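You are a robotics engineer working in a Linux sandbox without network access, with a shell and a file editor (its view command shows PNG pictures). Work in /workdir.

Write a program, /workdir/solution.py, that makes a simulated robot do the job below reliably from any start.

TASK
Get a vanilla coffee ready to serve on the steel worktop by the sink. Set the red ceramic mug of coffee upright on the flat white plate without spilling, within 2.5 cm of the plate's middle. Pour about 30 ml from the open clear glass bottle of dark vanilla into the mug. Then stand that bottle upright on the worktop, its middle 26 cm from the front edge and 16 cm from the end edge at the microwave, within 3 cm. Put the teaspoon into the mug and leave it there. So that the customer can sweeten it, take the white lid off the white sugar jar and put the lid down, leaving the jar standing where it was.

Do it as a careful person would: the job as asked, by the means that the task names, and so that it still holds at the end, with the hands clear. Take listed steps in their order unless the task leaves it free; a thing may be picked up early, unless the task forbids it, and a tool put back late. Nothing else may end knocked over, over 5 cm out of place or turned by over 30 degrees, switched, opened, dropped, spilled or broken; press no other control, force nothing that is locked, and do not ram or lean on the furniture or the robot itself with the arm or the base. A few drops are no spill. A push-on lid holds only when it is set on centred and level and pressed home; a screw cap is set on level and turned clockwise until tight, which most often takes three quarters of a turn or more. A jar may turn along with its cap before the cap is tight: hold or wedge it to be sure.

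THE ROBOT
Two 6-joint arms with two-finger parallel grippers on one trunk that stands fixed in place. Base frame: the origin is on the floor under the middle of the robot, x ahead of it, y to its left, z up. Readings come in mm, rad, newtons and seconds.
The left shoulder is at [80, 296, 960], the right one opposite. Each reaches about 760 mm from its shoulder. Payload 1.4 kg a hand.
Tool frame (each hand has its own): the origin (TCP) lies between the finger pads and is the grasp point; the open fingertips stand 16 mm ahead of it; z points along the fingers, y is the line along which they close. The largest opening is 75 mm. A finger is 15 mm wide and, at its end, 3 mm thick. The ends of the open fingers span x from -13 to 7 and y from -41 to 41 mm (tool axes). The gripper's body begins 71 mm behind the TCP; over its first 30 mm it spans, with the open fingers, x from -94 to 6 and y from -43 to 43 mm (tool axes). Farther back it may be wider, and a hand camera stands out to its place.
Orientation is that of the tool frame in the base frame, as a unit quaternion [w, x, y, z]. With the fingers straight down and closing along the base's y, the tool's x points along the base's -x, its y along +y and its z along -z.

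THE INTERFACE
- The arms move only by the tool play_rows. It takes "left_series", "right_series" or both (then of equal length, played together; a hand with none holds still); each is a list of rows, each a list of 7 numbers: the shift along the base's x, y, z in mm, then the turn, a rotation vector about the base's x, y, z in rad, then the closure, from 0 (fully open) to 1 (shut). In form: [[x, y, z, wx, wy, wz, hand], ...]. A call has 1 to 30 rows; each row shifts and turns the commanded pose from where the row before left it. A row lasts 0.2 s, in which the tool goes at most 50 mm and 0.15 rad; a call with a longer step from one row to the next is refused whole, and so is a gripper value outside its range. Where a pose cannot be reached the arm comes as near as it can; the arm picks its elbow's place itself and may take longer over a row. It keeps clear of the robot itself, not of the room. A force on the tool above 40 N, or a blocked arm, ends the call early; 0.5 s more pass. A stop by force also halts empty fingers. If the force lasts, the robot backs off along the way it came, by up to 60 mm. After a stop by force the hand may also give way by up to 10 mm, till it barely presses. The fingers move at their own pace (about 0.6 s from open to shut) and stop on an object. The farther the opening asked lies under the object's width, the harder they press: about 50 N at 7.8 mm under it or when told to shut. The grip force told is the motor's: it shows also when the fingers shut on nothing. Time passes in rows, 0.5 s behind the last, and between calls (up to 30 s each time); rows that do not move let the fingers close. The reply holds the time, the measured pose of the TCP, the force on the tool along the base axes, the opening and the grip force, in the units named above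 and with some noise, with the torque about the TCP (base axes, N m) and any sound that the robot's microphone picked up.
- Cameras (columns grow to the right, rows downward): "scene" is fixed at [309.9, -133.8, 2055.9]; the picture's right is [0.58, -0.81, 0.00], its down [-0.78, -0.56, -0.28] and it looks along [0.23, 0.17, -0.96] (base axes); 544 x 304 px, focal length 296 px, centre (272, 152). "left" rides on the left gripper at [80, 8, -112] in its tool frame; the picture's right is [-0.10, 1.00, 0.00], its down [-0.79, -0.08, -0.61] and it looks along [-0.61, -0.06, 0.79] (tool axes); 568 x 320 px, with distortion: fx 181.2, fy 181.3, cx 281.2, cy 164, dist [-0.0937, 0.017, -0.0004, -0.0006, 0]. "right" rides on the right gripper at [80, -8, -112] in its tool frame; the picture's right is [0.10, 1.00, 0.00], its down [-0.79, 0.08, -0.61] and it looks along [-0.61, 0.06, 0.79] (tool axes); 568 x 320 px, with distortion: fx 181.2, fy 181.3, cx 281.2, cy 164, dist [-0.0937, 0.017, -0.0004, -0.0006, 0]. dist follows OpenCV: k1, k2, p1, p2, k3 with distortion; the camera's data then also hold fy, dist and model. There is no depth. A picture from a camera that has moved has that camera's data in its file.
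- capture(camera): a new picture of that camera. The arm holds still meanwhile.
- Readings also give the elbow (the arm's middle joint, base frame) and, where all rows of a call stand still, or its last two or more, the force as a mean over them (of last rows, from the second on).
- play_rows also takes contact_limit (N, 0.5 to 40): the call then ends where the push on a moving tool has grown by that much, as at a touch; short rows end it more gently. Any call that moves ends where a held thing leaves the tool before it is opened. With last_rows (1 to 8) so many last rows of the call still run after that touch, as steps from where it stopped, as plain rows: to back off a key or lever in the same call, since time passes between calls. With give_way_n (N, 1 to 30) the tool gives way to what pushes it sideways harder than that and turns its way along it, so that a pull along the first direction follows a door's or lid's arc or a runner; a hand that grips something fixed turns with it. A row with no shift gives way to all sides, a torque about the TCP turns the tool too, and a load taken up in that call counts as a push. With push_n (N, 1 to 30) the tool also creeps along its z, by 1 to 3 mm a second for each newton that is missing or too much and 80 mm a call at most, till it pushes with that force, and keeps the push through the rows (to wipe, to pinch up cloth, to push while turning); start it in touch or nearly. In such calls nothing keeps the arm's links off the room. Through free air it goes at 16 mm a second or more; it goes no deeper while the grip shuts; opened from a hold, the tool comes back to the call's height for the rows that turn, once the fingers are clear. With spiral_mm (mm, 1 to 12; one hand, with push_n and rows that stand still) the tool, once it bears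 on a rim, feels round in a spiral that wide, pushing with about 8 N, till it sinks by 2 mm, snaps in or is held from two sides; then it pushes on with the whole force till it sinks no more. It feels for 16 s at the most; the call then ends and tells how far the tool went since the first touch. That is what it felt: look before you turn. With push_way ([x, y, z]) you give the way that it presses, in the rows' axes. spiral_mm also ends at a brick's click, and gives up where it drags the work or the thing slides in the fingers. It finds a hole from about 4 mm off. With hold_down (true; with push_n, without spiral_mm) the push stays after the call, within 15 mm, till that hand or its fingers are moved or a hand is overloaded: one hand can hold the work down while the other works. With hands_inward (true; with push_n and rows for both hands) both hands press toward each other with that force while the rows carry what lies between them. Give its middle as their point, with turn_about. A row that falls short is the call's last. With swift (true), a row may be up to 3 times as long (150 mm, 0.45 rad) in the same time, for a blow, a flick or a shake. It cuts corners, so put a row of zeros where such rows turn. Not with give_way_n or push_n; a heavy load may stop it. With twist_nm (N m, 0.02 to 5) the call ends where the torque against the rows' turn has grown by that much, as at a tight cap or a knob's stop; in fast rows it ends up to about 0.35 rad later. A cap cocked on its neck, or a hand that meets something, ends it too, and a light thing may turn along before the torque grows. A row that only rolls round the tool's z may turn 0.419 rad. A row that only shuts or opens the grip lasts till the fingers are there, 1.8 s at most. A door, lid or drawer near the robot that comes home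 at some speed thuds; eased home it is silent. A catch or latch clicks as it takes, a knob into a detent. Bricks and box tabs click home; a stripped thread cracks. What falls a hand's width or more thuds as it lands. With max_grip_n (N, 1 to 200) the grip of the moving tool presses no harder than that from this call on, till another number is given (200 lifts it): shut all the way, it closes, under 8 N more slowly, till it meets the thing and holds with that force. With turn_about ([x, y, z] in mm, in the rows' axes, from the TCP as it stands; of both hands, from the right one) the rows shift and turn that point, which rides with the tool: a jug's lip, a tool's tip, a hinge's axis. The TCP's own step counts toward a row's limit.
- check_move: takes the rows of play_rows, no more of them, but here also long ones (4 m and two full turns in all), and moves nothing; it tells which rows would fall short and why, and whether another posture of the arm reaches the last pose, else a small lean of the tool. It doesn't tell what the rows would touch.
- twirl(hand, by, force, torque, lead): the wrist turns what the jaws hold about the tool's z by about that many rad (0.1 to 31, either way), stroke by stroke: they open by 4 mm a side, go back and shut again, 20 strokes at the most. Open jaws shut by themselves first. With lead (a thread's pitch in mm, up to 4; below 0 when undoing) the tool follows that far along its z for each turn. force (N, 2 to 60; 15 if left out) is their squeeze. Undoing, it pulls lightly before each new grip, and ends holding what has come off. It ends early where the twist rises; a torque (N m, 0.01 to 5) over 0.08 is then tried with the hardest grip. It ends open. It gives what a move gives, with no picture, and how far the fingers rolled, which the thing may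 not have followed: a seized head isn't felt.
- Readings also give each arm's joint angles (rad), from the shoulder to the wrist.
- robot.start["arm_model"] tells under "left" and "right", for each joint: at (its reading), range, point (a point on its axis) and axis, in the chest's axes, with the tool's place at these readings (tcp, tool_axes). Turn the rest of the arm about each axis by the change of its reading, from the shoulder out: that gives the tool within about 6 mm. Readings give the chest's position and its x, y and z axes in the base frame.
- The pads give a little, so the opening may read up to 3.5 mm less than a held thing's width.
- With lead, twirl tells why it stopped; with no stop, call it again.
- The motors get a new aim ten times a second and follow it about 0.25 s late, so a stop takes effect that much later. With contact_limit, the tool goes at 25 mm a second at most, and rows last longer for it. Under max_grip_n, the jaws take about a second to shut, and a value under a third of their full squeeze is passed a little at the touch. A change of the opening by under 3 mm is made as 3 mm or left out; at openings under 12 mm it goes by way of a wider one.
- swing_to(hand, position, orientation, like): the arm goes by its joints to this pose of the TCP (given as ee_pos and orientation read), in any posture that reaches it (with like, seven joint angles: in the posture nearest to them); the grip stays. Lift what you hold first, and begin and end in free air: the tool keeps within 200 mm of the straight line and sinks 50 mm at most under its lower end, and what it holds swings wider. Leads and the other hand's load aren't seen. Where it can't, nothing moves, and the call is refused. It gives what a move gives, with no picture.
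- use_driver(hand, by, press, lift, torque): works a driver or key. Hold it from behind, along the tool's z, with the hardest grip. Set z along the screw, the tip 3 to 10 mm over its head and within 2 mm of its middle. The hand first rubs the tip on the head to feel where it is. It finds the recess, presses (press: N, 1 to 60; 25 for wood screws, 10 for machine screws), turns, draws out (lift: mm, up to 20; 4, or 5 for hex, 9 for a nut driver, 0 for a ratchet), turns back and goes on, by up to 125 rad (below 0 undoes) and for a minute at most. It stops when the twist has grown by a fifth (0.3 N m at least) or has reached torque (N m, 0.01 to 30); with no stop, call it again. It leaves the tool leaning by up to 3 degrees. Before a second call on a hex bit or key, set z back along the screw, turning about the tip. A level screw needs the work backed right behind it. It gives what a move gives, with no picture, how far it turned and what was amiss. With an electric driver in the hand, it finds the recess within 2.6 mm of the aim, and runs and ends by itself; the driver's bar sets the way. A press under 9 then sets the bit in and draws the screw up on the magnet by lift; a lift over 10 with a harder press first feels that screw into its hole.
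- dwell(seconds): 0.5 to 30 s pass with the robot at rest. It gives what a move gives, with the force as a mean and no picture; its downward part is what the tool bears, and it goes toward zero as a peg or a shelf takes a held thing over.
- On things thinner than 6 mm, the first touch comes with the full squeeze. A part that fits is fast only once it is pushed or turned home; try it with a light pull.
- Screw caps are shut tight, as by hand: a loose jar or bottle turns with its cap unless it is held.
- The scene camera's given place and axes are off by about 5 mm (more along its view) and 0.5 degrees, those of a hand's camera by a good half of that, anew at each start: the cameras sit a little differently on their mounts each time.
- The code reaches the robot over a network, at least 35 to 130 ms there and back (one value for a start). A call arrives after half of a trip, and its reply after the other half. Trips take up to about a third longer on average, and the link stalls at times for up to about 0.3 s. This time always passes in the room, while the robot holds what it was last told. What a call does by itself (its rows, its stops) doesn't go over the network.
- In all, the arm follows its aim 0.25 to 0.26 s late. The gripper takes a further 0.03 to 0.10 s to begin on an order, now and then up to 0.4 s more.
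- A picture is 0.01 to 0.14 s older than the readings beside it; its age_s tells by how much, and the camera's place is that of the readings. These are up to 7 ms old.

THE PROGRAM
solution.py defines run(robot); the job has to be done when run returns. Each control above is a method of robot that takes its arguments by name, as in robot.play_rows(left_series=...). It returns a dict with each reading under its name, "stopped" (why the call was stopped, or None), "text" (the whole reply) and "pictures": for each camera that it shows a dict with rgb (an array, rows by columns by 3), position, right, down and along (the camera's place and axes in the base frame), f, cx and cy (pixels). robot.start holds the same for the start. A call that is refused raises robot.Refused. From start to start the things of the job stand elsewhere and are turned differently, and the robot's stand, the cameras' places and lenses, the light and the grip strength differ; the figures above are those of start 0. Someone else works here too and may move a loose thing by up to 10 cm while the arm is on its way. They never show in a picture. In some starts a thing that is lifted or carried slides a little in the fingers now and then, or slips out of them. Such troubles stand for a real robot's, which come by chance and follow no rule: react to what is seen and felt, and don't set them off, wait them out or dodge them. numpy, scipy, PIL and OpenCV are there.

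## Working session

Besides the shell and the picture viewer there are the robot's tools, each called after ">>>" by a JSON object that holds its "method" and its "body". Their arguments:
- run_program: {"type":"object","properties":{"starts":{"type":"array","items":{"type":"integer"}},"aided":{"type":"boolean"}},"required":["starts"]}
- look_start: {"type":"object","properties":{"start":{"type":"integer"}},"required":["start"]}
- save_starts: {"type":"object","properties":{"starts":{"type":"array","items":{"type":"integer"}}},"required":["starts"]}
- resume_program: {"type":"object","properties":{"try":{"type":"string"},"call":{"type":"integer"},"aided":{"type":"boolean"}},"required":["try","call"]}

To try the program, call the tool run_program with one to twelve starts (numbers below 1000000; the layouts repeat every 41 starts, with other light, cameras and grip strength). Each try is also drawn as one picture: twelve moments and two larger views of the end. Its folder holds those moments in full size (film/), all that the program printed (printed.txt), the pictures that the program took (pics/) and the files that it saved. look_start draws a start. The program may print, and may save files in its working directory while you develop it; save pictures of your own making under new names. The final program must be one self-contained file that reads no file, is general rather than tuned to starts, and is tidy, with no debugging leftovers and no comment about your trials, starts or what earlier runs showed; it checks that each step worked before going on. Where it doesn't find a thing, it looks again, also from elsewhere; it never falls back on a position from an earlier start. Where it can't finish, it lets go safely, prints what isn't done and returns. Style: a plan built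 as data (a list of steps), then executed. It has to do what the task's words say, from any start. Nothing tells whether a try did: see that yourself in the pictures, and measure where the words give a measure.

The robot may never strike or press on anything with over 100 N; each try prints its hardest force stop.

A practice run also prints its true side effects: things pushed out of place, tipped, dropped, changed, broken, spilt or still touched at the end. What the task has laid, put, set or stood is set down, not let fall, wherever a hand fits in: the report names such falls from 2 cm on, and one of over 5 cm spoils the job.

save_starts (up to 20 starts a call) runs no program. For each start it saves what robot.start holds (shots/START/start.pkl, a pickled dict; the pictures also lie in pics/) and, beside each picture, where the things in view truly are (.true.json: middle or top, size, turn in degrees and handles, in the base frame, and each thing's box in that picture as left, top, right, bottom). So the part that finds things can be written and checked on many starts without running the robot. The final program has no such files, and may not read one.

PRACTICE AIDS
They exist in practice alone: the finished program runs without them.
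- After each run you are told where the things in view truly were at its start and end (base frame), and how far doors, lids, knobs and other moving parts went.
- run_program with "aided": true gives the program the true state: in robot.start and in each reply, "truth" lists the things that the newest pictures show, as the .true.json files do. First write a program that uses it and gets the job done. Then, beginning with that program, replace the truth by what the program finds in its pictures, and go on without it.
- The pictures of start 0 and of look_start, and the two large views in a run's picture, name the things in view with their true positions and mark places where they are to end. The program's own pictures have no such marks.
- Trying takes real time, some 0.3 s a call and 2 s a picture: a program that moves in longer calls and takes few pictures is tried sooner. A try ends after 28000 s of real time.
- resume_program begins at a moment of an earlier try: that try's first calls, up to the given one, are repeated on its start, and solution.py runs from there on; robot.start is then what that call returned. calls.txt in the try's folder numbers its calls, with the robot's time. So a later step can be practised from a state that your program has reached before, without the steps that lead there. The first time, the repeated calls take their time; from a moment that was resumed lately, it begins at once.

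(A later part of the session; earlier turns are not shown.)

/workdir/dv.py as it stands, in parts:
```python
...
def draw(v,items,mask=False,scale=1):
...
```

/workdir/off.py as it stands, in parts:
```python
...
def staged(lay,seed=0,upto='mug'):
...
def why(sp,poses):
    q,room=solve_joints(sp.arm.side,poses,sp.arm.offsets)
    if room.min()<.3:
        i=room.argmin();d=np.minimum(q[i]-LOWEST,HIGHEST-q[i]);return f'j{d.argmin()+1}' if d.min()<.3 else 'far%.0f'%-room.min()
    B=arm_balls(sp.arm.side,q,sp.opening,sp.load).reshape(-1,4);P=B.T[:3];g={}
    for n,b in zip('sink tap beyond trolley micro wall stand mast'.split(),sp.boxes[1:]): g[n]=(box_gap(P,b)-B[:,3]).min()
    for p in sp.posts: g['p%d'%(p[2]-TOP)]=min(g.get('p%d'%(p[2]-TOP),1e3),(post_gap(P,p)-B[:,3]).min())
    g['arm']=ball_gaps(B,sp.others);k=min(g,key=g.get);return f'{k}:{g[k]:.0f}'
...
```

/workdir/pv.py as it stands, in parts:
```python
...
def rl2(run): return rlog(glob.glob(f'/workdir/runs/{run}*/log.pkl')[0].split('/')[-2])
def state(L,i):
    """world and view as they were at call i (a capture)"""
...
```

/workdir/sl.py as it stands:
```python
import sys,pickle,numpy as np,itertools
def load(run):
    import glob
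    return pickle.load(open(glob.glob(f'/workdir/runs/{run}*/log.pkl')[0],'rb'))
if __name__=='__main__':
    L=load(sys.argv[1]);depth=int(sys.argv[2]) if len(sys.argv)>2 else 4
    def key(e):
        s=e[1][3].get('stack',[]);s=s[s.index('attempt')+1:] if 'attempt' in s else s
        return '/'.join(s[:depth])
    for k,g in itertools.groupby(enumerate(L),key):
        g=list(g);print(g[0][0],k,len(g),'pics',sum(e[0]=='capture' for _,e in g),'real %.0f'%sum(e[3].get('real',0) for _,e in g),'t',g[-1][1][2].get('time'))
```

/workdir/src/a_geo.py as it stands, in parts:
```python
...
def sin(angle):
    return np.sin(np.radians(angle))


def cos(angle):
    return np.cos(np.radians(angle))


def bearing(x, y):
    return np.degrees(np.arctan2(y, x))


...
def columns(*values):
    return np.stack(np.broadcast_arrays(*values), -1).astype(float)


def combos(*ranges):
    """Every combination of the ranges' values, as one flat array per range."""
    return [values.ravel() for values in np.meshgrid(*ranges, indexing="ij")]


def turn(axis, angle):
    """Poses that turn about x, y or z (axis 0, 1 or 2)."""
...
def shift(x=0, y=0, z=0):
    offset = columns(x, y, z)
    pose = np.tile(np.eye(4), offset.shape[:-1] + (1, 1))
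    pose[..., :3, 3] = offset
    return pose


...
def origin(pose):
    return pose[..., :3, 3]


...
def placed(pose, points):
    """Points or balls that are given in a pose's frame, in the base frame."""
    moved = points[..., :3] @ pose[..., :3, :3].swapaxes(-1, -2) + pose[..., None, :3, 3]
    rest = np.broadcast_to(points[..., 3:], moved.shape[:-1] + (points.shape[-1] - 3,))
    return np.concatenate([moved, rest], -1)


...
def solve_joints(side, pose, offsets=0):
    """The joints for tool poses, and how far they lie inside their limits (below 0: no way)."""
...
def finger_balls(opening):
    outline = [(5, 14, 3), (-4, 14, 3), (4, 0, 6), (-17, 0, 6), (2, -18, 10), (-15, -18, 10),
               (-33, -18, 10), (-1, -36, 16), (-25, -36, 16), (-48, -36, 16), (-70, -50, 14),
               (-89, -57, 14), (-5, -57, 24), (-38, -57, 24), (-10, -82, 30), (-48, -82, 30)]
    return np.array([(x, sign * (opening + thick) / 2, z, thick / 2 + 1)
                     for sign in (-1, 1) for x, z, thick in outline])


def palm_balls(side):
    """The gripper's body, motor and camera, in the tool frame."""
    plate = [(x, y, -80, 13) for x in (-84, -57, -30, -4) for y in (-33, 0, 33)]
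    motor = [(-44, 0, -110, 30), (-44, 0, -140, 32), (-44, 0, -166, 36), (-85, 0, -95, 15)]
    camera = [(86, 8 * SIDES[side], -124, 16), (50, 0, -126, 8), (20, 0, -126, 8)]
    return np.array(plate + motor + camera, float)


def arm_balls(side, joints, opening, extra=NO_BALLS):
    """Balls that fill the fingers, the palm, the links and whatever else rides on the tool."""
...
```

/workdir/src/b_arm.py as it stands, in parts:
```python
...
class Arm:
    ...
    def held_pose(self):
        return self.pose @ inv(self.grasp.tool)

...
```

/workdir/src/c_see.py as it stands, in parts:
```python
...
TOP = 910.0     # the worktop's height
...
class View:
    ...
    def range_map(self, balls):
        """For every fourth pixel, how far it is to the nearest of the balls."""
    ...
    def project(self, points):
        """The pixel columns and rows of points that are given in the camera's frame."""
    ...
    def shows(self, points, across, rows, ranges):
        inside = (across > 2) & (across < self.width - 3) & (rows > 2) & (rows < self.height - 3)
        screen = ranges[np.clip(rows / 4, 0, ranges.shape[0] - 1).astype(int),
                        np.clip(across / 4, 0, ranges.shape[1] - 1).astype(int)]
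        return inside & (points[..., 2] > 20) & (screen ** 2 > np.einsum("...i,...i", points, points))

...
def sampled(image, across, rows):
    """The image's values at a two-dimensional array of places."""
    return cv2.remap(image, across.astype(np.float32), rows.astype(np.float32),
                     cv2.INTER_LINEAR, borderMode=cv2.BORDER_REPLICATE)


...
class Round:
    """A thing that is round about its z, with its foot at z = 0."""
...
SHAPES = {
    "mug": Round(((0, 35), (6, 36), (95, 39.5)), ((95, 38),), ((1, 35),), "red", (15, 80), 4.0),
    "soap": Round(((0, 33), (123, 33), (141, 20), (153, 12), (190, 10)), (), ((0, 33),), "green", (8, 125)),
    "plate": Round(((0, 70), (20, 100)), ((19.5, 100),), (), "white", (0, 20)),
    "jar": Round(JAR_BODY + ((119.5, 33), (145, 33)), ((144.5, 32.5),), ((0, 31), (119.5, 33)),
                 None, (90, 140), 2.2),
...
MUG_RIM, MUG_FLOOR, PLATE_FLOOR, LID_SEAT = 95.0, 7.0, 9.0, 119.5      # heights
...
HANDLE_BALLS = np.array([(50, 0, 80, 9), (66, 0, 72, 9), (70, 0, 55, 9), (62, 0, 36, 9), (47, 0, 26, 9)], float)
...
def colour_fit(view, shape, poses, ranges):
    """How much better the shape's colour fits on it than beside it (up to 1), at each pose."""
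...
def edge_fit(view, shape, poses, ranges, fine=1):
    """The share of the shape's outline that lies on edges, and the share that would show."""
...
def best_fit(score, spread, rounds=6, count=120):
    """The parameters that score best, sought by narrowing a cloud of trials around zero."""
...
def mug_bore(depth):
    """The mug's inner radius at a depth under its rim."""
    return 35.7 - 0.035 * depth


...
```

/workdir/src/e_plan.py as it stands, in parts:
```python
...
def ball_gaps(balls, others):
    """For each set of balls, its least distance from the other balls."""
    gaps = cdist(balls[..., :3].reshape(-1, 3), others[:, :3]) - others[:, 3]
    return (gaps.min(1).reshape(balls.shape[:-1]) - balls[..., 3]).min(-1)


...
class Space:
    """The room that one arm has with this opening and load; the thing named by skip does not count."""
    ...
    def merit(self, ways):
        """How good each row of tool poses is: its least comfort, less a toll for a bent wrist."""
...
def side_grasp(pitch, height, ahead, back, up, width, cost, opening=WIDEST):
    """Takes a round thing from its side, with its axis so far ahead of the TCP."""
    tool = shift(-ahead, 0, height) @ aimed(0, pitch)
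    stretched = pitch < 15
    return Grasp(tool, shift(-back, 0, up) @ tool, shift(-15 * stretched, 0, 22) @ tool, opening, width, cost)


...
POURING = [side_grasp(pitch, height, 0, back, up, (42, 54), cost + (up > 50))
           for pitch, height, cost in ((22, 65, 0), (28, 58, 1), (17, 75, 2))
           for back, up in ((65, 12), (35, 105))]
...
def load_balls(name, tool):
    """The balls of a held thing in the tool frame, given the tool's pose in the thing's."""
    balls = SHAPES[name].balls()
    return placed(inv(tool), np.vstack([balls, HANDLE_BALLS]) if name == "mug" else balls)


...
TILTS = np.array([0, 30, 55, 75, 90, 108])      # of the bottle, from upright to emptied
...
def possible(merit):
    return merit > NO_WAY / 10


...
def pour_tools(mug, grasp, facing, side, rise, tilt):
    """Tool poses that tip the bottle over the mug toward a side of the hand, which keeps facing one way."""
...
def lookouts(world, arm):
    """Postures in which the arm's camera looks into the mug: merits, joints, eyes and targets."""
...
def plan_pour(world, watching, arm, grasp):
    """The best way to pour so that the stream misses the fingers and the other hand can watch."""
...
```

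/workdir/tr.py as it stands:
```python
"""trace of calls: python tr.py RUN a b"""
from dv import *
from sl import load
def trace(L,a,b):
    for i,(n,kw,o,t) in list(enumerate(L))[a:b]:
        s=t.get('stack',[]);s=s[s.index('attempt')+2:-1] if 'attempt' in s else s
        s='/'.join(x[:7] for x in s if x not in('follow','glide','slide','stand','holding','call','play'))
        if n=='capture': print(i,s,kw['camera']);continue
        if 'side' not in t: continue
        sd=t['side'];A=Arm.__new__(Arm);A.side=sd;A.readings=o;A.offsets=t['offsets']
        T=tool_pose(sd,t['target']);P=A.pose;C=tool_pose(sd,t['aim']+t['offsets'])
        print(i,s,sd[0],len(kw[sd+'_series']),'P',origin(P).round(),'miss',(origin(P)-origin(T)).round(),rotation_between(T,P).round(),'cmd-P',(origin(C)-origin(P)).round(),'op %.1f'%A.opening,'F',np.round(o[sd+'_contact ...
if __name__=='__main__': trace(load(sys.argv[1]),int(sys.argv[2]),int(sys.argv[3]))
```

```bash
cd /workdir; cat > t11.py <<'EOF'
from off import *
from collections import Counter
for lay in (4,8,29,31,3):
    j,w,l,r=staged(lay);W={a:lookouts(w,a) for a in(l,r)};mug=w.things['mug'].pose
    print(lay,origin(mug),'views',[(len(W[a][0]),round(W[a][0].max(),1) if len(W[a][0]) else None) for a in(l,r)])
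    for a in(l,r):
        for g in POURING[::2]:
            ways=np.array(combos(np.arange(-100,101,10),(-58,-45,45,58),(0,60,120)));T=pour_tools(mug,g,*ways[...,None],TILTS)
            sp=Space(w,a,50,load_balls('bottle',g.tool),'bottle');m=sp.merit(T)
            room=solve_joints(a.side,T)[1].min(1);i=room.argmax()
            print('  ',a.side,origin(g.tool)[2],'ok',possible(m).sum(),'best %.0f'%m.max(),'room %.0f'%room[i],ways[:,i],why(sp,T[i]),'plan %.0f'%plan_pour(w,W,a,g).merit)
EOF
python t11.py
```

```text
4 [680.  16. 919.] views [(518, np.float64(24.9)), (432, np.float64(24.4))]
   left 65.0 ok 0 best -1000 room -25 [-40 -58   0] far25 plan -1000
   left 58.0 ok 0 best -1000 room -40 [ 0 58  0] far40 plan -1000
   left 75.0 ok 0 best -1000 room -17 [-40 -58   0] far17 plan -1000
   right 65.0 ok 0 best -1000 room -38 [ 10 -58   0] far38 plan -1000
   right 58.0 ok 0 best -1000 room -52 [50 58  0] far52 plan -1000
   right 75.0 ok 0 best -1000 room -30 [ 10 -58   0] far30 plan -1000
8 [705.  56. 919.] views [(482, np.float64(24.7)), (218, np.float64(24.4))]
   left 65.0 ok 0 best -1000 room -32 [-40 -58   0] far32 plan -1000
   left 58.0 ok 0 best -1000 room -46 [ 0 58  0] far46 plan -1000
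   left 75.0 ok 0 best -1000 room -24 [-40 -58   0] far24 plan -1000
   right 65.0 ok 0 best -1000 room -74 [ 10 -58   0] far74 plan -1000
   right 58.0 ok 0 best -1000 room -89 [50 58  0] far89 plan -1000
   right 75.0 ok 0 best -1000 room -67 [ 10 -58   0] far67 plan -1000
29 [698. -47. 919.] views [(246, np.float64(23.8)), (476, np.float64(24.4))]
   left 65.0 ok 0 best -1000 room -65 [-10  58   0] far65 plan -1000
   left 58.0 ok 0 best -1000 room -79 [-50 -58   0] far79 plan -1000
   left 75.0 ok 0 best -1000 room -57 [-10  58   0] far57 plan -1000
   right 65.0 ok 0 best -1000 room -29 [40 58  0] far29 plan -1000
   right 58.0 ok 0 best -1000 room -44 [  0 -58   0] far44 plan -1000
   right 75.0 ok 0 best -1000 room -21 [40 58  0] far21 plan -1000
31 [619. 160. 919.] views [(999, np.float64(24.9)), (256, np.float64(24.1))]
   left 65.0 ok 22 best 23 room 23 [40 58  0] p145:0 plan 12
   left 58.0 ok 16 best 18 room 19 [40 58  0] p145:-0 plan 10
   left 75.0 ok 28 best 23 room 27 [-60 -58   0] p145:-21 plan 13
   right 65.0 ok 0 best -1000 room -63 [ 20 -58   0] far63 plan -1000
   right 58.0 ok 0 best -1000 room -77 [60 58  0] far77 plan -1000
   right 75.0 ok 0 best -1000 room -55 [ 20 -58   0] far55 plan -1000
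3 [657. -40. 919.] views [(460, np.float64(24.8)), (690, np.float64(24.4))]
   left 65.0 ok 0 best -1000 room -30 [-10  58   0] far30 plan -1000
   left 58.0 ok 0 best -1000 room -44 [-50 -58   0] far44 plan -1000
   left 75.0 ok 0 best -1000 room -22 [-10  58   0] far22 plan -1000
   right 65.0 ok 4 best 8 room 2 [40 58  0] p145:5 plan -849
   right 58.0 ok 0 best -1000 room -13 [  0 -58   0] far13 plan -1000
   right 75.0 ok 8 best 21 room 8 [  0 -58   0] p104:24 plan 6
```

```bash
cd /workdir; cat > t11.py <<'EOF'
from off import *
j,w,l,r=staged(8);mug=w.things['mug'].pose
for pitch,h in((22,65),(17,75),(13,83),(10,89),(3,105)):
  g=side_grasp(pitch,h,0,65,12,(0,1),0);o=''
  for sg in(45,58,66,74,82,90):
    ways=np.array(combos(np.arange(-100,101,5),(-sg,sg),(0,)));T=pour_tools(mug,g,*ways[...,None],TILTS)
    room=solve_joints('left',T)[1].min(1);i=room.argmax()
    B=placed(T[i],np.vstack([finger_balls(50),palm_balls('left')]));bot=T[i]@inv(g.tool)
    gaps=[]
    for k in(3,4,5):
        lip=origin(bot[k]@shift(z=154));d=bot[k][:3,2]*(1,1,0);S=np.array([[*(lip+d*f*np.sqrt(z/100)-(0,0,z+9)),2] for z in range(0,100,5) for f in(0,25)])
        gaps.append(ball_gaps(B[k][None],S)[0])
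    rim=placed(mug,columns(38*cos(np.arange(0,360,10)),38*sin(np.arange(0,360,10)),93,2))
    o+=' |%d r%3.0f s%2.0f m%2.0f t%2.0f'%(sg,room[i],min(gaps),ball_gaps(B,rim).min(),(B[...,2]-B[...,3]).min()-TOP)
  print(pitch,h,o)
EOF
python t11.py
```

```text
22 65  |45 r-73 s27 m28 t66 |58 r-32 s24 m24 t66 |66 r-13 s21 m20 t66 |74 r  4 s18 m17 t66 |82 r  9 s14 m 9 t66 |90 r 10 s10 m 3 t66
17 75  |45 r-68 s31 m26 t63 |58 r-24 s28 m25 t63 |66 r -3 s25 m20 t63 |74 r 11 s21 m15 t63 |82 r 11 s18 m11 t63 |90 r 11 s13 m 6 t63
13 83  |45 r-64 s32 m23 t61 |58 r-19 s29 m22 t61 |66 r  5 s26 m22 t61 |74 r 14 s23 m16 t61 |82 r 12 s19 m10 t61 |90 r 11 s14 m 5 t61
10 89  |45 r-61 s31 m23 t60 |58 r-16 s27 m22 t60 |66 r  9 s24 m22 t60 |74 r 15 s21 m18 t60 |82 r 14 s19 m11 t60 |90 r 11 s16 m 4 t60
3 105  |45 r-58 s26 m26 t60 |58 r -8 s22 m25 t60 |66 r 14 s20 m24 t60 |74 r 19 s17 m22 t60 |82 r 17 s14 m16 t60 |90 r 10 s10 m 8 t60
```

```bash
cd /workdir; python tr.py 017 258 416 | grep -v -E "glance|take|look |travel|settle" | cut -c1-150
```

```text
258 pick/close_o/shift_t r 4 P [417.   4. 951.] miss [0. 0. 4.] [-0. -0. -0.] cmd-P [ 1. -1.  6.] op 29.6 F [5. 3. 1.] pull 0.0 
260 pick/close_o/touch_d/shift_t r 6 P [418.   5. 931.] miss [0. 1. 3.] [ 0. -0. -0.] cmd-P [ 1. -1.  3.] op 29.6 F [6. 6. 3.] pull 0.0 
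261 pick/close_o/touch_d/bear r 3 P [419.   6. 930.] miss [0. 1. 3.] [ 0. -0. -0.] cmd-P [ 1. -2.  3.] op 29.6 F [3. 3. 1.] pull 0.0 
262 pick/close_o/touch_d/shift_t r 3 P [419.   6. 928.] miss [0. 1. 4.] [ 0. -0. -0.] cmd-P [ 1. -2.  2.] op 29.5 F [5. 4. 2.] pull 0.0 
263 pick/close_o/touch_d/shift_t r 3 P [418.   6. 928.] miss [-0.  1.  9.] [ 0. -1.  0.] cmd-P [ 1. -2. -3.] op 29.5 F [7. 6. 4.] pull 0.0 
264 pick/close_o/grip r 2 P [418.   7. 927.] miss [-0.  2.  8.] [ 1. -1.  0.] cmd-P [ 1. -3. -2.] op 6.6 F [4. 3. 4.] pull 0.0 
265 pick/bear r 3 P [419.   7. 927.] miss [0. 2. 8.] [ 1. -1. -0.] cmd-P [ 2. -2. -1.] op 6.6 F [3. 3. 3.] pull 0.2 
266 pick/shift_t r 7 P [417.   5. 960.] miss [-1.  1.  5.] [ 1. -1. -0.] cmd-P [ 3. -1.  2.] op 6.5 F [-4. -3. -2.] pull 0.2 
268 set_dow/carry/proceed r 24 P [ 413. -184.  952.] miss [ 3.  1. -3.] [-1. -0. -0.] cmd-P [-1. -2.  5.] op 6.5 F [ 1.  1. -0.] pull 0.2 
270 set_dow/touch_d/shift_t r 7 P [ 409. -186.  932.] miss [-1. -1.  5.] [-0. -0.  0.] cmd-P [ 1. -1. -0.] op 6.5 F [2. 2. 1.] pull 0.2 
271 set_dow/touch_d/bear r 3 P [ 409. -186.  931.] miss [-1. -1.  3.] [-0. -0.  0.] cmd-P [ 0. -1.  1.] op 6.5 F [3. 1. 2.] pull 0.0 
272 set_dow/touch_d/shift_t r 3 P [ 410. -185.  929.] miss [-0.  0.  6.] [ 0. -0.  0.] cmd-P [-0. -2. -1.] op 6.5 F [4. 1. 3.] pull 0.0 
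273 set_dow/touch_d/shift_t r 3 P [ 409. -185.  927.] miss [-1. -0.  7.] [ 0. -0.  0.] cmd-P [ 0. -2. -3.] op 6.5 F [4. 2. 5.] pull 0.0 
274 set_dow/touch_d/shift_t r 3 P [ 409. -184.  927.] miss [-1.  0. 12.] [ 0. -1.  0.] cmd-P [-0. -3. -8.] op 6.5 F [6. 0. 8.] pull 0.0 
275 set_dow/let_go/relax r 3 P [ 409. -184.  928.] miss [-0.  0.  0.] [-0.  0. -0.] cmd-P [ 0. -0. -0.] op 6.5 F [4. 0. 2.] pull 0.0 
276 set_dow/let_go/grip r 2 P [ 414. -183.  928.] miss [5. 1. 1.] [-0. -1. -0.] cmd-P [-5. -1. -1.] op 29.5 F [4. 0. 3.] pull 0.0 
277 set_dow/let_go/shift_t r 9 P [ 409. -188.  984.] miss [-3.  0. -3.] [0. 1. 0.] cmd-P [ 2. -3.  7.] op 29.5 F [ 2.  1. -2.] pull 0.0 
279 review/park/grip r 2 P [ 224. -323. 1166.] miss [-4.  2.  0.] [-0.  0.  1.] cmd-P [ 0. -1.  0.] op 75.0 F [-0. -1.  1.] pull 0.0 
283 pick/close_o/grip r 2 P [ 223. -323. 1167.] miss [-5.  2.  1.] [-0. -0.  0.] cmd-P [ 1. -0.  0.] op 29.6 F [1. 2. 1.] pull 0.0 
292 pick/close_o/shift_t r 4 P [ 411. -189.  969.] miss [3. 2. 3.] [-0. -1. -0.] cmd-P [ 1. -2. -2.] op 29.6 F [1. 0. 2.] pull 0.0 
296 pick/close_o/shift_t r 4 P [ 410. -190.  945.] miss [ 1. -0. -1.] [-0. -0. -0.] cmd-P [ 1. -1.  2.] op 29.6 F [2. 1. 1.] pull 0.0 
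297 pick/close_o/touch_d/shift_t r 6 P [ 410. -190.  929.] miss [ 1. -0.  3.] [-0. -1. -0.] cmd-P [ 1. -1. -2.] op 29.6 F [-0.  0.  0.] pull 0.0 
298 pick/close_o/touch_d/bear r 3 P [ 410. -190.  929.] miss [ 1. -0.  3.] [-0. -1. -0.] cmd-P [ 1. -1. -2.] op 29.6 F [2. 1. 1.] pull 0.0 
299 pick/close_o/touch_d/shift_t r 3 P [ 410. -190.  927.] miss [2. 0. 5.] [-0. -1. -0.] cmd-P [ 0. -1. -3.] op 29.6 F [-1.  1.  2.] pull 0.0 
300 pick/close_o/touch_d/shift_t r 3 P [ 410. -190.  926.] miss [2. 0. 8.] [ 0. -1.  0.] cmd-P [ 1. -1. -6.] op 29.7 F [2. 0. 4.] pull 0.0 
301 pick/close_o/grip r 2 P [ 405. -190.  926.] miss [-3.  0.  8.] [0. 0. 0.] cmd-P [ 6. -1. -6.] op 7.2 F [2. 1. 6.] pull 0.0 
302 pick/bear r 3 P [ 405. -190.  926.] miss [-3.  1.  8.] [0. 0. 0.] cmd-P [ 6. -1. -6.] op 7.2 F [-1. -0.  4.] pull 0.2 
303 pick/shift_t r 7 P [ 408. -189.  951.] miss [-1.  1. -3.] [0. 0. 0.] cmd-P [ 3. -2.  5.] op 7.2 F [-2. -1. -2.] pull 0.2 
319 shift_t r 17 P [ 645.   97. 1034.] miss [  4.   4. -15.] [-1.  1.  0.] cmd-P [-0. -1. 14.] op 7.2 F [4. 3. 0.] pull 0.2 
323 touch_d/shift_t r 5 P [ 641.   93. 1043.] miss [ 0. -1. 10.] [ 0. -1. -0.] cmd-P [ 0. -0.  8.] op 7.2 F [4. 3. 0.] pull 0.2 
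324 touch_d/bear r 3 P [ 641.   92. 1041.] miss [-0. -1.  7.] [ 0. -0. -0.] cmd-P [ 1. -0.  8.] op 7.1 F [4. 4. 0.] pull 0.0 
325 touch_d/shift_t r 3 P [ 641.   92. 1041.] miss [-0. -1. 12.] [ 0. -0. -0.] cmd-P [ 0. -0.  4.] op 7.1 F [3. 2. 2.] pull 0.0 
326 let_go/relax r 3 P [ 640.   93. 1039.] miss [-1.  1. -2.] [0. 0. 0.] cmd-P [ 1. -1.  2.] op 7.1 F [1. 1. 1.] pull 0.0 
327 let_go/grip r 2 P [ 640.   93. 1039.] miss [-1.  1. -2.] [0. 0. 0.] cmd-P [ 1. -1.  2.] op 30.1 F [ 0.  0. -1.] pull 0.0 
328 let_go/shift_t r 11 P [ 590.   63. 1046.] miss [ 2. -0.  3.] [-0. -0.  0.] cmd-P [-1. -1. 11.] op 30.1 F [ 9.  5. -1.] pull 0.0 
329  right
331 park/grip r 2 P [ 226. -323. 1169.] miss [-2.  2.  3.] [-1. -1.  0.] cmd-P [-0. -1.  2.] op 74.8 F [1. 0. 2.] pull 0.0 
335 close_o/grip r 2 P [ 226. -323. 1169.] miss [-2.  2.  3.] [-1. -1.  0.] cmd-P [-0. -1.  2.] op 74.8 F [1. 0. 2.] pull 0.0 
351 close_o/shift_t r 4 P [455. 105. 966.] miss [-1.  1. -5.] [0. 1. 1.] cmd-P [1. 0. 3.] op 74.8 F [-1. -1. -1.] pull 0.0 
355 close_o/shift_t r 4 P [449. 122. 973.] miss [-2. -3.  6.] [ 0. -0.  0.] cmd-P [3. 3. 4.] op 74.8 F [-4. -3. -0.] pull 0.0 
359 close_o/shift_t r 5 P [444. 144. 961.] miss [-2. -0. -2.] [-0.  0.  0.] cmd-P [ 2.  2. -2.] op 74.8 F [-6. -5.  0.] pull 0.0 
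363 close_o/grip r 2 P [446. 143. 966.] miss [ 0. -2.  2.] [-0.  1. -0.] cmd-P [ 2. -0.  6.] op 57.9 F [2. 2. 1.] pull 0.0 
364 close_o/grip l 2 P [ 234.  327. 1168.] miss [6. 2. 2.] [ 0. -0.  0.] cmd-P [-3. -1. -2.] op 75.0 F [-0. -0. -0.] pull 0.0 
372 close_o/shift_t l 4 P [ 427.  197. 1065.] miss [ 2. -2.  0.] [-1. -0. -1.] cmd-P [-0. -1. -2.] op 75.0 F [3. 2. 2.] pull 0.0 
376 close_o/shift_t l 5 P [ 430.  180. 1064.] miss [-4.  0.  7.] [-0. -1. -0.] cmd-P [ 1. -1. -8.] op 75.0 F [-0.  1.  1.] pull 0.0 
380 close_o/shift_t l 5 P [ 440.  162. 1055.] miss [-1.  1.  6.] [-0. -1. -0.] cmd-P [ 1. -2. -7.] op 75.0 F [-1.  1. -0.] pull 0.0 
382 close_o/grip l 2 P [ 443.  162. 1049.] miss [1. 1. 0.] [ 0. -1.  0.] cmd-P [-1. -3. -7.] op 66.3 F [2. 2. 2.] pull 0.0 
383 bear r 5 P [445. 141. 964.] miss [-1. -4.  1.] [-1.  1. -0.] cmd-P [  0.  -6. -21.] op 57.7 F [-6. -3.  2.] pull -4.0 
384 bear l 4 P [ 443.  160. 1049.] miss [ 1. -0.  1.] [ 0. -0.  0.] cmd-P [ 4. -6.  5.] op 66.3 F [3. 1. 1.] pull 3 
385 bear r 4 P [445. 141. 963.] miss [-0. -4. -0.] [-1.  1. -0.] cmd-P [ -3. -13. -42.] op 57.7 F [-5. -3.  4.] pull -7.0 
386 bear l 4 P [ 443.  160. 1050.] miss [ 1. -1.  2.] [ 0. -0.  0.] cmd-P [ 8. -9. 16.] op 66.3 F [-2.  1. -6.] pull 6 
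387 bear r 4 P [445. 141. 961.] miss [-1. -4. -2.] [-1.  1. -1.] cmd-P [ -7. -21. -61.] op 57.7 F [-3. -2.  9.] pull -10.0 
388 bear l 4 P [ 443.  160. 1050.] miss [ 2. -1.  2.] [-0. -1.  0.] cmd-P [ 11. -13.  29.] op 66.3 F [ 2.  0. -6.] pull 9 
389 bear r 4 P [445. 140. 960.] miss [-1. -5. -3.] [-2.  2. -1.] cmd-P [-12. -28. -79.] op 57.5 F [-3. -1. 11.] pull -13.0 
390 bear l 4 P [ 446.  158. 1057.] miss [ 4. -2.  8.] [-1. -2.  0.] cmd-P [ 11. -14.  36.] op 66.3 F [ -4.   1. -10.] pull 12 
391 shift_t l 12 P [ 442.  165. 1068.] miss [  0.   4. -23.] [2. 3. 1.] cmd-P [ 2. -7. 17.] op 66.3 F [ -6.   1. -10.] pull 0.2 
392 bear r 11 P [445. 143. 967.] miss [-1. -1.  4.] [-0.  1.  0.] cmd-P [ 3. -0.  4.] op 57.1 F [-2. -2. -1.] pull 0.0 
393 let_go/relax r 3 P [446. 144. 967.] miss [ 1.  1. -0.] [ 0. -0. -0.] cmd-P [-1. -1.  0.] op 57.0 F [4. 0. 2.] pull 0.0 
394 let_go/grip r 2 P [446. 143. 967.] miss [ 1. -0. -0.] [ 0. -0. -0.] cmd-P [-1.  0.  0.] op 75.0 F [-2. -2. -1.] pull 0.0 
395 let_go/shift_t r 9 P [463.  83. 975.] miss [ 1.  0. -3.] [-1.  0. -0.] cmd-P [ 1. -2. 11.] op 75.0 F [9. 4. 2.] pull 0.0 
397 park/grip r 2 P [ 223. -323. 1171.] miss [-4.  2.  6.] [-1. -0.  0.] cmd-P [-1. -0.  0.] op 75.0 F [0. 0. 2.] pull 0.0 
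401 put_asi/set_dow/carry/proceed l 16 P [ 414.  217. 1055.] miss [-23. -69. 104.] [ -0.   0. -34.] cmd-P [-0.  1. -1.] op 66.3 F [ 2. -0.  1.] pull 0
402 put_asi/set_dow/carry/proceed l 16 P [437. 282. 952.] miss [ 0. -4.  1.] [ 0. -0. -0.] cmd-P [-0.  2. -6.] op 66.3 F [-1.  0.  2.] pull 0.2 
404 put_asi/set_dow/touch_d/shift_t l 6 P [440. 287. 931.] miss [3. 2. 2.] [-0. -0.  1.] cmd-P [-3.  0. -8.] op 66.3 F [ 0. -1.  2.] pull 0.2 
405 put_asi/set_dow/touch_d/bear l 3 P [439. 288. 930.] miss [2. 2. 1.] [-0. -0.  1.] cmd-P [-4.  0. -8.] op 66.3 F [0. 0. 3.] pull 0.0 
406 put_asi/set_dow/touch_d/shift_t l 3 P [440. 288. 931.] miss [3. 2. 6.] [-0. -1.  1.] cmd-P [ -4.   0. -13.] op 66.3 F [0. 0. 6.] pull 0.0 
407 put_asi/set_dow/let_go/relax l 3 P [439. 288. 931.] miss [-0.  0.  0.] [0. 0. 0.] cmd-P [ 0. -0. -0.] op 66.3 F [-3. -0. -2.] pull 0.0 
408 put_asi/set_dow/let_go/grip l 2 P [439. 287. 931.] miss [-0. -1.  1.] [ 0.  0. -0.] cmd-P [ 0.  1. -1.] op 75.0 F [ 0.  0. -1.] pull 0.0 
409 put_asi/set_dow/let_go/shift_t l 9 P [381. 287. 953.] miss [ 4.  2. -3.] [-0.  0.  1.] cmd-P [-5. -0. -3.] op 75.0 F [4. 1. 0.] pull 0.0 
411 put_asi/review/park/grip l 2 P [ 235.  331. 1163.] miss [ 7.  6. -3.] [-0.  1.  1.] cmd-P [-3. -3. -1.] op 75.0 F [ 2. -1. -2.] pull 0.0 
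```

```bash
cd /workdir; python - <<'EOF'
from sl import *
L=load('017')
print([(i,kw['camera'][0],t['stack'][-5][:6]) for i,(n,kw,o,t) in enumerate(L) if n=='capture' and i>246])
EOF
python pv.py 017 3 1 257 294 318 329 -329 -332 345 373 412
```

```text
[(249, 'r', 'close_'), (251, 'r', 'close_'), (253, 'r', 'close_'), (280, 's', 'dip_sp'), (281, 'l', 'dip_sp'), (282, 'r', 'dip_sp'), (285, 'r', 'close_'), (287, 'r', 'close_'), (291, 'r', 'close_'), (305, 'r', 'dip_sp'), (307, 'r', 'dip_sp'), (308, 's', 'travel'), (309, 'l', 'travel'), (310, 'r', 'travel'), (315, 'r', 'dip_sp'), (316, 's', 'travel'), (317, 'l', 'travel'), (318, 'r', 'travel'), (329, 'r', 'run'), (332, 's', 'run'), (333, 'l', 'run'), (334, 'r', 'run'), (338, 'r', 'close_'), (340, 'r', 'close_'), (341, 's', 'travel'), (342, 'l', 'travel'), (343, 'r', 'travel'), (347, 'r', 'close_'), (348, 's', 'travel'), (349, 'l', 'travel'), (350, 'r', 'travel'), (366, 'l', 'close_'), (368, 'l', 'close_'), (371, 'l', 'close_'), (398, 's', 'run'), (399, 'l', 'run'), (400, 'r', 'run'), (412, 's', 'lay_li'), (413, 'l', 'lay_li'), (414, 'r', 'lay_li'), (415, 's', 'run'), (416, 'l', 'run'), (417, 'r', 'run')]Traceback (most recent call last):
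  File "/workdir/pv.py", line 23, in <module>
    cv2.imwrite('v/a.png',mont([overlay(L,abs(i),float(sys.argv[3]),i<0) for i in ix],int(sys.argv[2]),ix))
                                ~~~~~~~^^^^^^^^^^^^^^^^^^^^^^^^^^^^^^^^^
  File "/workdir/pv.py", line 20, in overlay
    return np.ascontiguousarray(draw(v,[] if plain else items,scale=scale))
                                ~~~~^^^^^^^^^^^^^^^^^^^^^^^^^^^^^^^^^^^^^^
  File "/workdir/dv.py", line 23, in draw
    im=v.rgb[:,:,::-1].astype(np.uint8).copy()
       ^^^^^
AttributeError: 'NoneType' object has no attribute 'rgb'
```

```bash
cd /workdir; python - <<'EOF'
from sl import *
L=load('017')
for i in range(382,398):
    o=L[i][2];print(i,o['time'],o['left_ee_pos'],o['left_contact_force'],o['left_opening'],o['right_ee_pos'],o['right_contact_force'],[l for l in o['text'].split('\n') if 'sound' in l or 'hear' in l])
print({l[:60] for e in L for l in e[2]['text'].split('\n') if not l.startswith(('left','right','chest','time'))})
EOF
python pv.py 017 3 1 253 291 318 329 -329 -332 347 371 412
```

```text
382 511.7 [432.6, 161.4, 1044.6] [1.8, 2.0, 1.9] 66.3 [439.1, 143.2, 970.3] [1.5, 1.5, -1.2] []
383 513.3 [432.1, 160.7, 1044.6] [0.8, 0.4, 2.3] 66.3 [439.0, 141.2, 968.5] [-6.3, -2.9, 1.5] []
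384 514.6 [432.5, 160.0, 1045.4] [2.8, 0.6, 1.2] 66.3 [439.0, 141.0, 968.6] [-4.8, -2.8, 0.9] []
385 516.2 [432.5, 160.1, 1045.2] [1.0, 1.0, -0.7] 66.3 [439.4, 140.9, 966.7] [-4.8, -3.2, 4.2] []
386 517.6 [432.4, 159.9, 1045.8] [-2.4, 1.2, -5.9] 66.3 [439.2, 141.0, 966.8] [-2.6, -1.8, 4.9] []
387 519.0 [432.5, 160.0, 1045.7] [0.6, 0.8, -3.9] 66.3 [438.9, 140.9, 965.6] [-3.2, -2.4, 8.6] []
388 520.4 [432.4, 159.9, 1046.2] [1.5, 0.4, -6.0] 66.3 [438.9, 140.9, 965.7] [-1.2, -1.9, 8.7] []
389 521.7 [436.4, 158.0, 1049.6] [-5.7, 0.8, -9.6] 66.3 [439.1, 139.7, 963.9] [-3.4, -1.4, 11.1] ['heard: pop']
390 523.1 [435.8, 158.4, 1052.8] [-4.0, 1.4, -9.8] 66.3 [439.0, 139.7, 963.9] [-3.7, -1.4, 11.2] []
391 526.2 [432.1, 164.7, 1064.7] [-5.8, 0.7, -9.9] 66.3 [438.0, 141.2, 965.1] [-3.3, -3.0, 11.1] []
392 529.0 [431.8, 164.8, 1066.4] [-3.1, -0.4, -6.3] 66.3 [439.1, 142.9, 971.1] [-2.0, -2.3, -1.2] []
393 530.1 [431.9, 164.9, 1066.8] [-2.7, 0.5, -5.8] 66.3 [439.6, 143.5, 971.5] [3.8, 0.4, 1.7] []
394 531.3 [431.2, 164.7, 1067.1] [-1.7, 0.5, -5.4] 66.3 [439.9, 143.2, 971.3] [-2.1, -2.2, -0.7] []
395 533.7 [432.5, 162.9, 1069.6] [0.1, 0.2, -4.6] 66.3 [457.4, 83.5, 979.6] [9.1, 3.7, 1.5] []
396 538.8 [432.7, 162.5, 1070.6] [-1.2, 0.1, -3.6] 66.3 [223.8, -316.7, 1170.9] [1.2, 0.6, 0.2] []
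397 539.8 [432.7, 162.5, 1070.7] [-0.1, 0.1, -2.9] 66.3 [223.7, -316.7, 1170.9] [0.1, 0.0, 1.9] []
{'taken', 'stopped in row 10 (left hand): the held thing left the tool;', 'stopped in row 7 (left hand): the held thing left the tool; ', 'heard: pop'}
```

View /workdir/v/a.png

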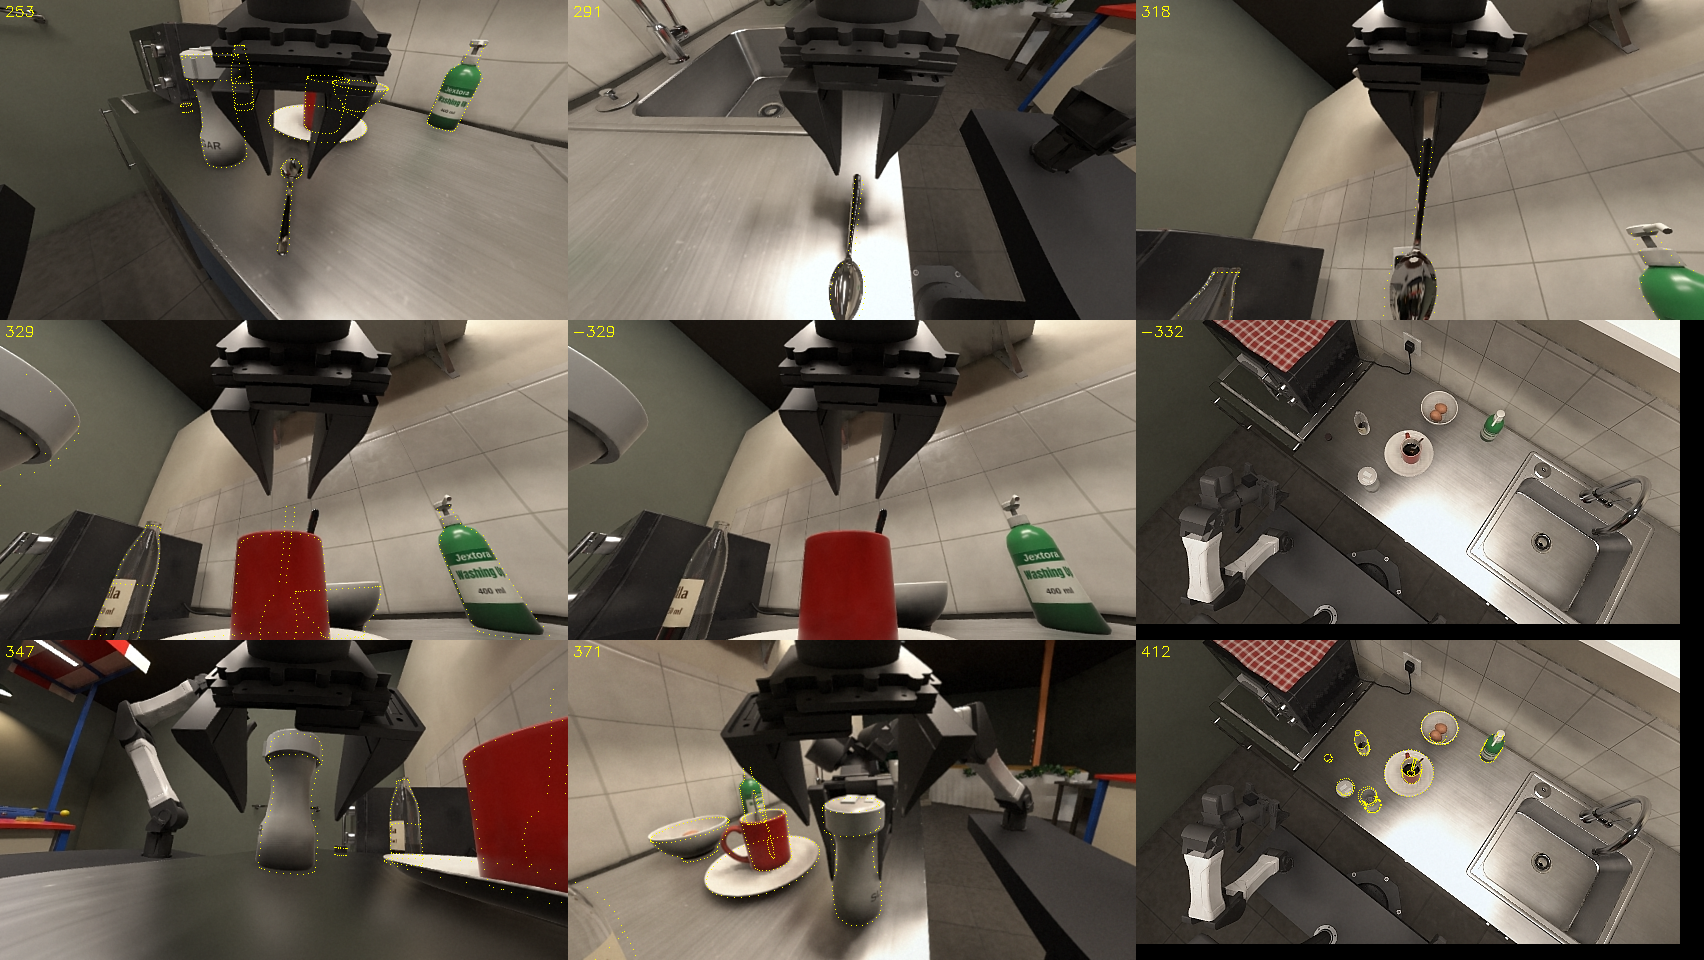

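```bash
cd /workdir; cat > t12.py <<'EOF'
from pv import *
from scipy.optimize import minimize
L=rl2('017')
# handle votes
for ix in((126,127,128),(244,245,246)):
  for i in ix:
    w,v=state(L,i);mug=shift(639,101,919);angles=np.arange(0,360,5)
    P=placed(inv(v.pose)@mug@turn(2,angles),HANDLE_BALLS[:,:3]);px=v.project(P)
    red=sampled(v.colours['red'],*px)*v.shows(P,*px,v.screened)
    vo=(red-np.maximum(np.roll(red,5,0),np.roll(red,-5,0))).mean(1).clip(0);print(i,v.camera.name,[(int(a),round(float(x),2)) for a,x in zip(angles,vo) if x>.1])
# in-hand fit
for i in(104,109,114,155,157,160,162,166,167,168):
    if L[i][0]!='capture' or L[i][1]['camera']!='left': continue
    w,v=state(L,i);a=w.arms['left'];sh=SHAPES[a.held];rg=v.range_map(arm_balls('left',a.joints,a.opening))
    def mv(t): return a.held_pose@shift(*t.T[:3])@turn(0,t.T[3])@turn(1,t.T[4])
    sp=np.array([4,4,4,3,3.])
    def sc(t):
        f,s=edge_fit(v,sh,mv(t),rg,2);return f/np.maximum(s,.5)+.3*colour_fit(v,sh,mv(t),rg)-.004*((t/sp)**2).sum(1)
    t=best_fit(sc,sp,8,200);print(i,a.held,t,'foot',origin(mv(t))-origin(a.held_pose),'top',origin(mv(t)@shift(z=sh.height))-origin(a.held_pose@shift(z=sh.height)),sc(np.array([t,0*t])).round(2)*100,edge_fit(v,sh,mv(t[None]),rg,2)[1]*100)
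# bore
w,v=state(L,182);m=L[183][3]['watched'];print('watched',origin(m),origin(v.pose))
eye=origin(inv(m)@v.pose);b=bearing(*-eye[:2]);grey=cv2.GaussianBlur(v.rgb.mean(2),(0,0),.6)
def ring(r,d,an,m=m): return sampled(grey,*v.project(placed(inv(v.pose)@m,columns(r*cos(b+an),r*sin(b+an),MUG_RIM-d)[None])))[0]
for an in range(-80,81,20):
    d=np.arange(35,65,.2);p=ring(mug_bore(d),d,an+0*d);print(an,p[::10].round().astype(int),d[np.argmax(p<(p[:10].mean()+40)/2)].round(1))
im=np.ascontiguousarray(draw(v,[(SHAPES['mug'],m),(Round(((0,1),(1,1)),((95-54.8,mug_bore(54.8)),(95,35.7)),(),None,(0,0)),m)],scale=4));cv2.imwrite('v/a.png',im[600:,1600:])
EOF
python t12.py
```

```text
126 scene [(50, 0.44), (55, 0.26)]
127 left [(0, 0.45), (5, 0.56), (10, 0.56), (15, 0.33), (130, 0.2), (135, 0.84), (140, 0.74), (145, 0.4)]
128 right []
244 scene [(50, 0.46), (55, 0.28)]
245 left [(0, 0.34), (5, 0.45), (10, 0.43), (15, 0.14), (55, 0.14), (130, 0.36), (135, 0.92), (140, 0.72), (145, 0.38), (355, 0.17)]
246 right []
104 mug [-6.2 -3.3 -3.9  3.   1.7] foot [ 0.6 -7.  -3.9] top [ 6.3 -6.3 -4. ] [101.  40.] [78.4]
109 mug [-6.9 -3.3 -3.3  3.4  4.1] foot [ 0.5 -7.6 -3.3] top [ 8.3 -3.6 -3.6] [102.  43.] [72.5]
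114 mug [-6.5 -4.5 -2.4  0.8  2.8] foot [ 1.7 -7.7 -2.5] top [ 4.7 -3.9 -2.6] [100.  42.] [80.4]
155 bottle [11.2 -0.9  2.7  1.1  0.1] foot [11.2 -1.1  2.7] top [11.5 -4.   2.7] [69. 29.] [67.5]
157 bottle [11.9 -0.7  3.   1.8 -0.6] foot [11.9 -0.9  3. ] top [10.2 -5.7  2.9] [69. 27.] [67.5]
160 bottle [9.3 0.9 2.3 3.  0.1] foot [9.3 0.6 2.2] top [ 9.3 -7.5  2. ] [63. 39.] [63.7]
162 bottle [11.2 -1.5  2.7 -0.9  0.2] foot [11.2 -1.8  2.6] top [11.8  0.6  2.6] [66. 40.] [66.2]
166 bottle [13.1  0.1  1.7  2.6 -0.5] foot [13.1  0.7  1.7] top [12.1 -6.3  1.6] [70. 32.] [66.2]
168 bottle [13.4  0.1  1.7  2.6 -0.8] foot [13.4  0.7  1.7] top [11.5 -6.3  1.5] [70. 31.] [67.5]
watched [636.1  98.9 918.4] [ 537.3   44.  1119.2]
-80 [103 100 101 111 175 200 156 108  97  87  74  68  71  77  82] 55.8
-60 [113 112 111 108 107 105 101  95  93  86  33  27  18   4  21] 53.6
-40 [114 114 115 116 115 114 111 109 106 100  43  36  10   3   4] 54.2
-20 [124 124 126 124 125 123 125 124 121 118  54  31   7   4   4] 54.4
0 [138 138 137 137 138 137 136 132 130 129 125  34  18   3   3] 55.4
20 [137 138 139 139 138 135 134 133 133 129  65  38   9   4   4] 54.6
40 [137 138 137 137 136 133 133 131 130 125  66  34  23   5   4] 54.6
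60 [135 135 135 134 133 130 128 127 124 112  61  33  27  28  27] 54.2
80 [119 117 114 114 178 199 155 102  95  86  74  77  78  79  80] 54.0
```

View /workdir/v/a.png

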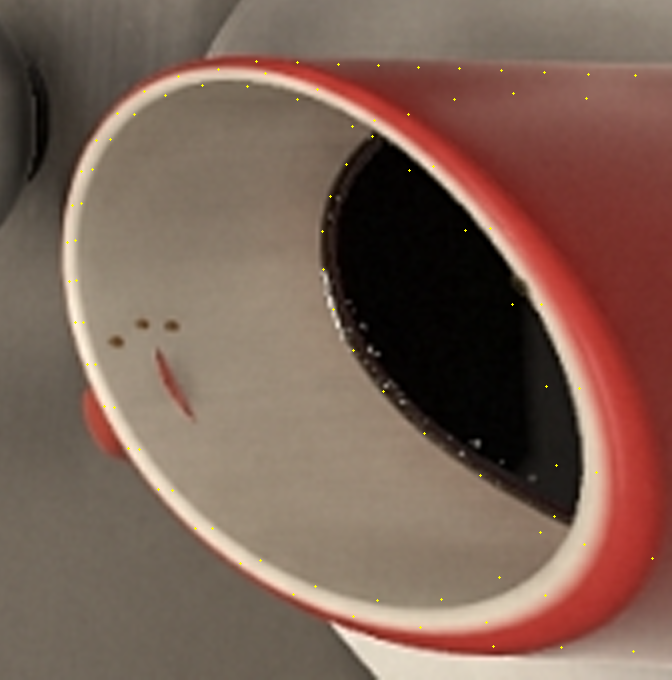

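```bash
cd /workdir; python pv.py 017 2 1.5 139 155 166 231
```

```text
(no output)
```

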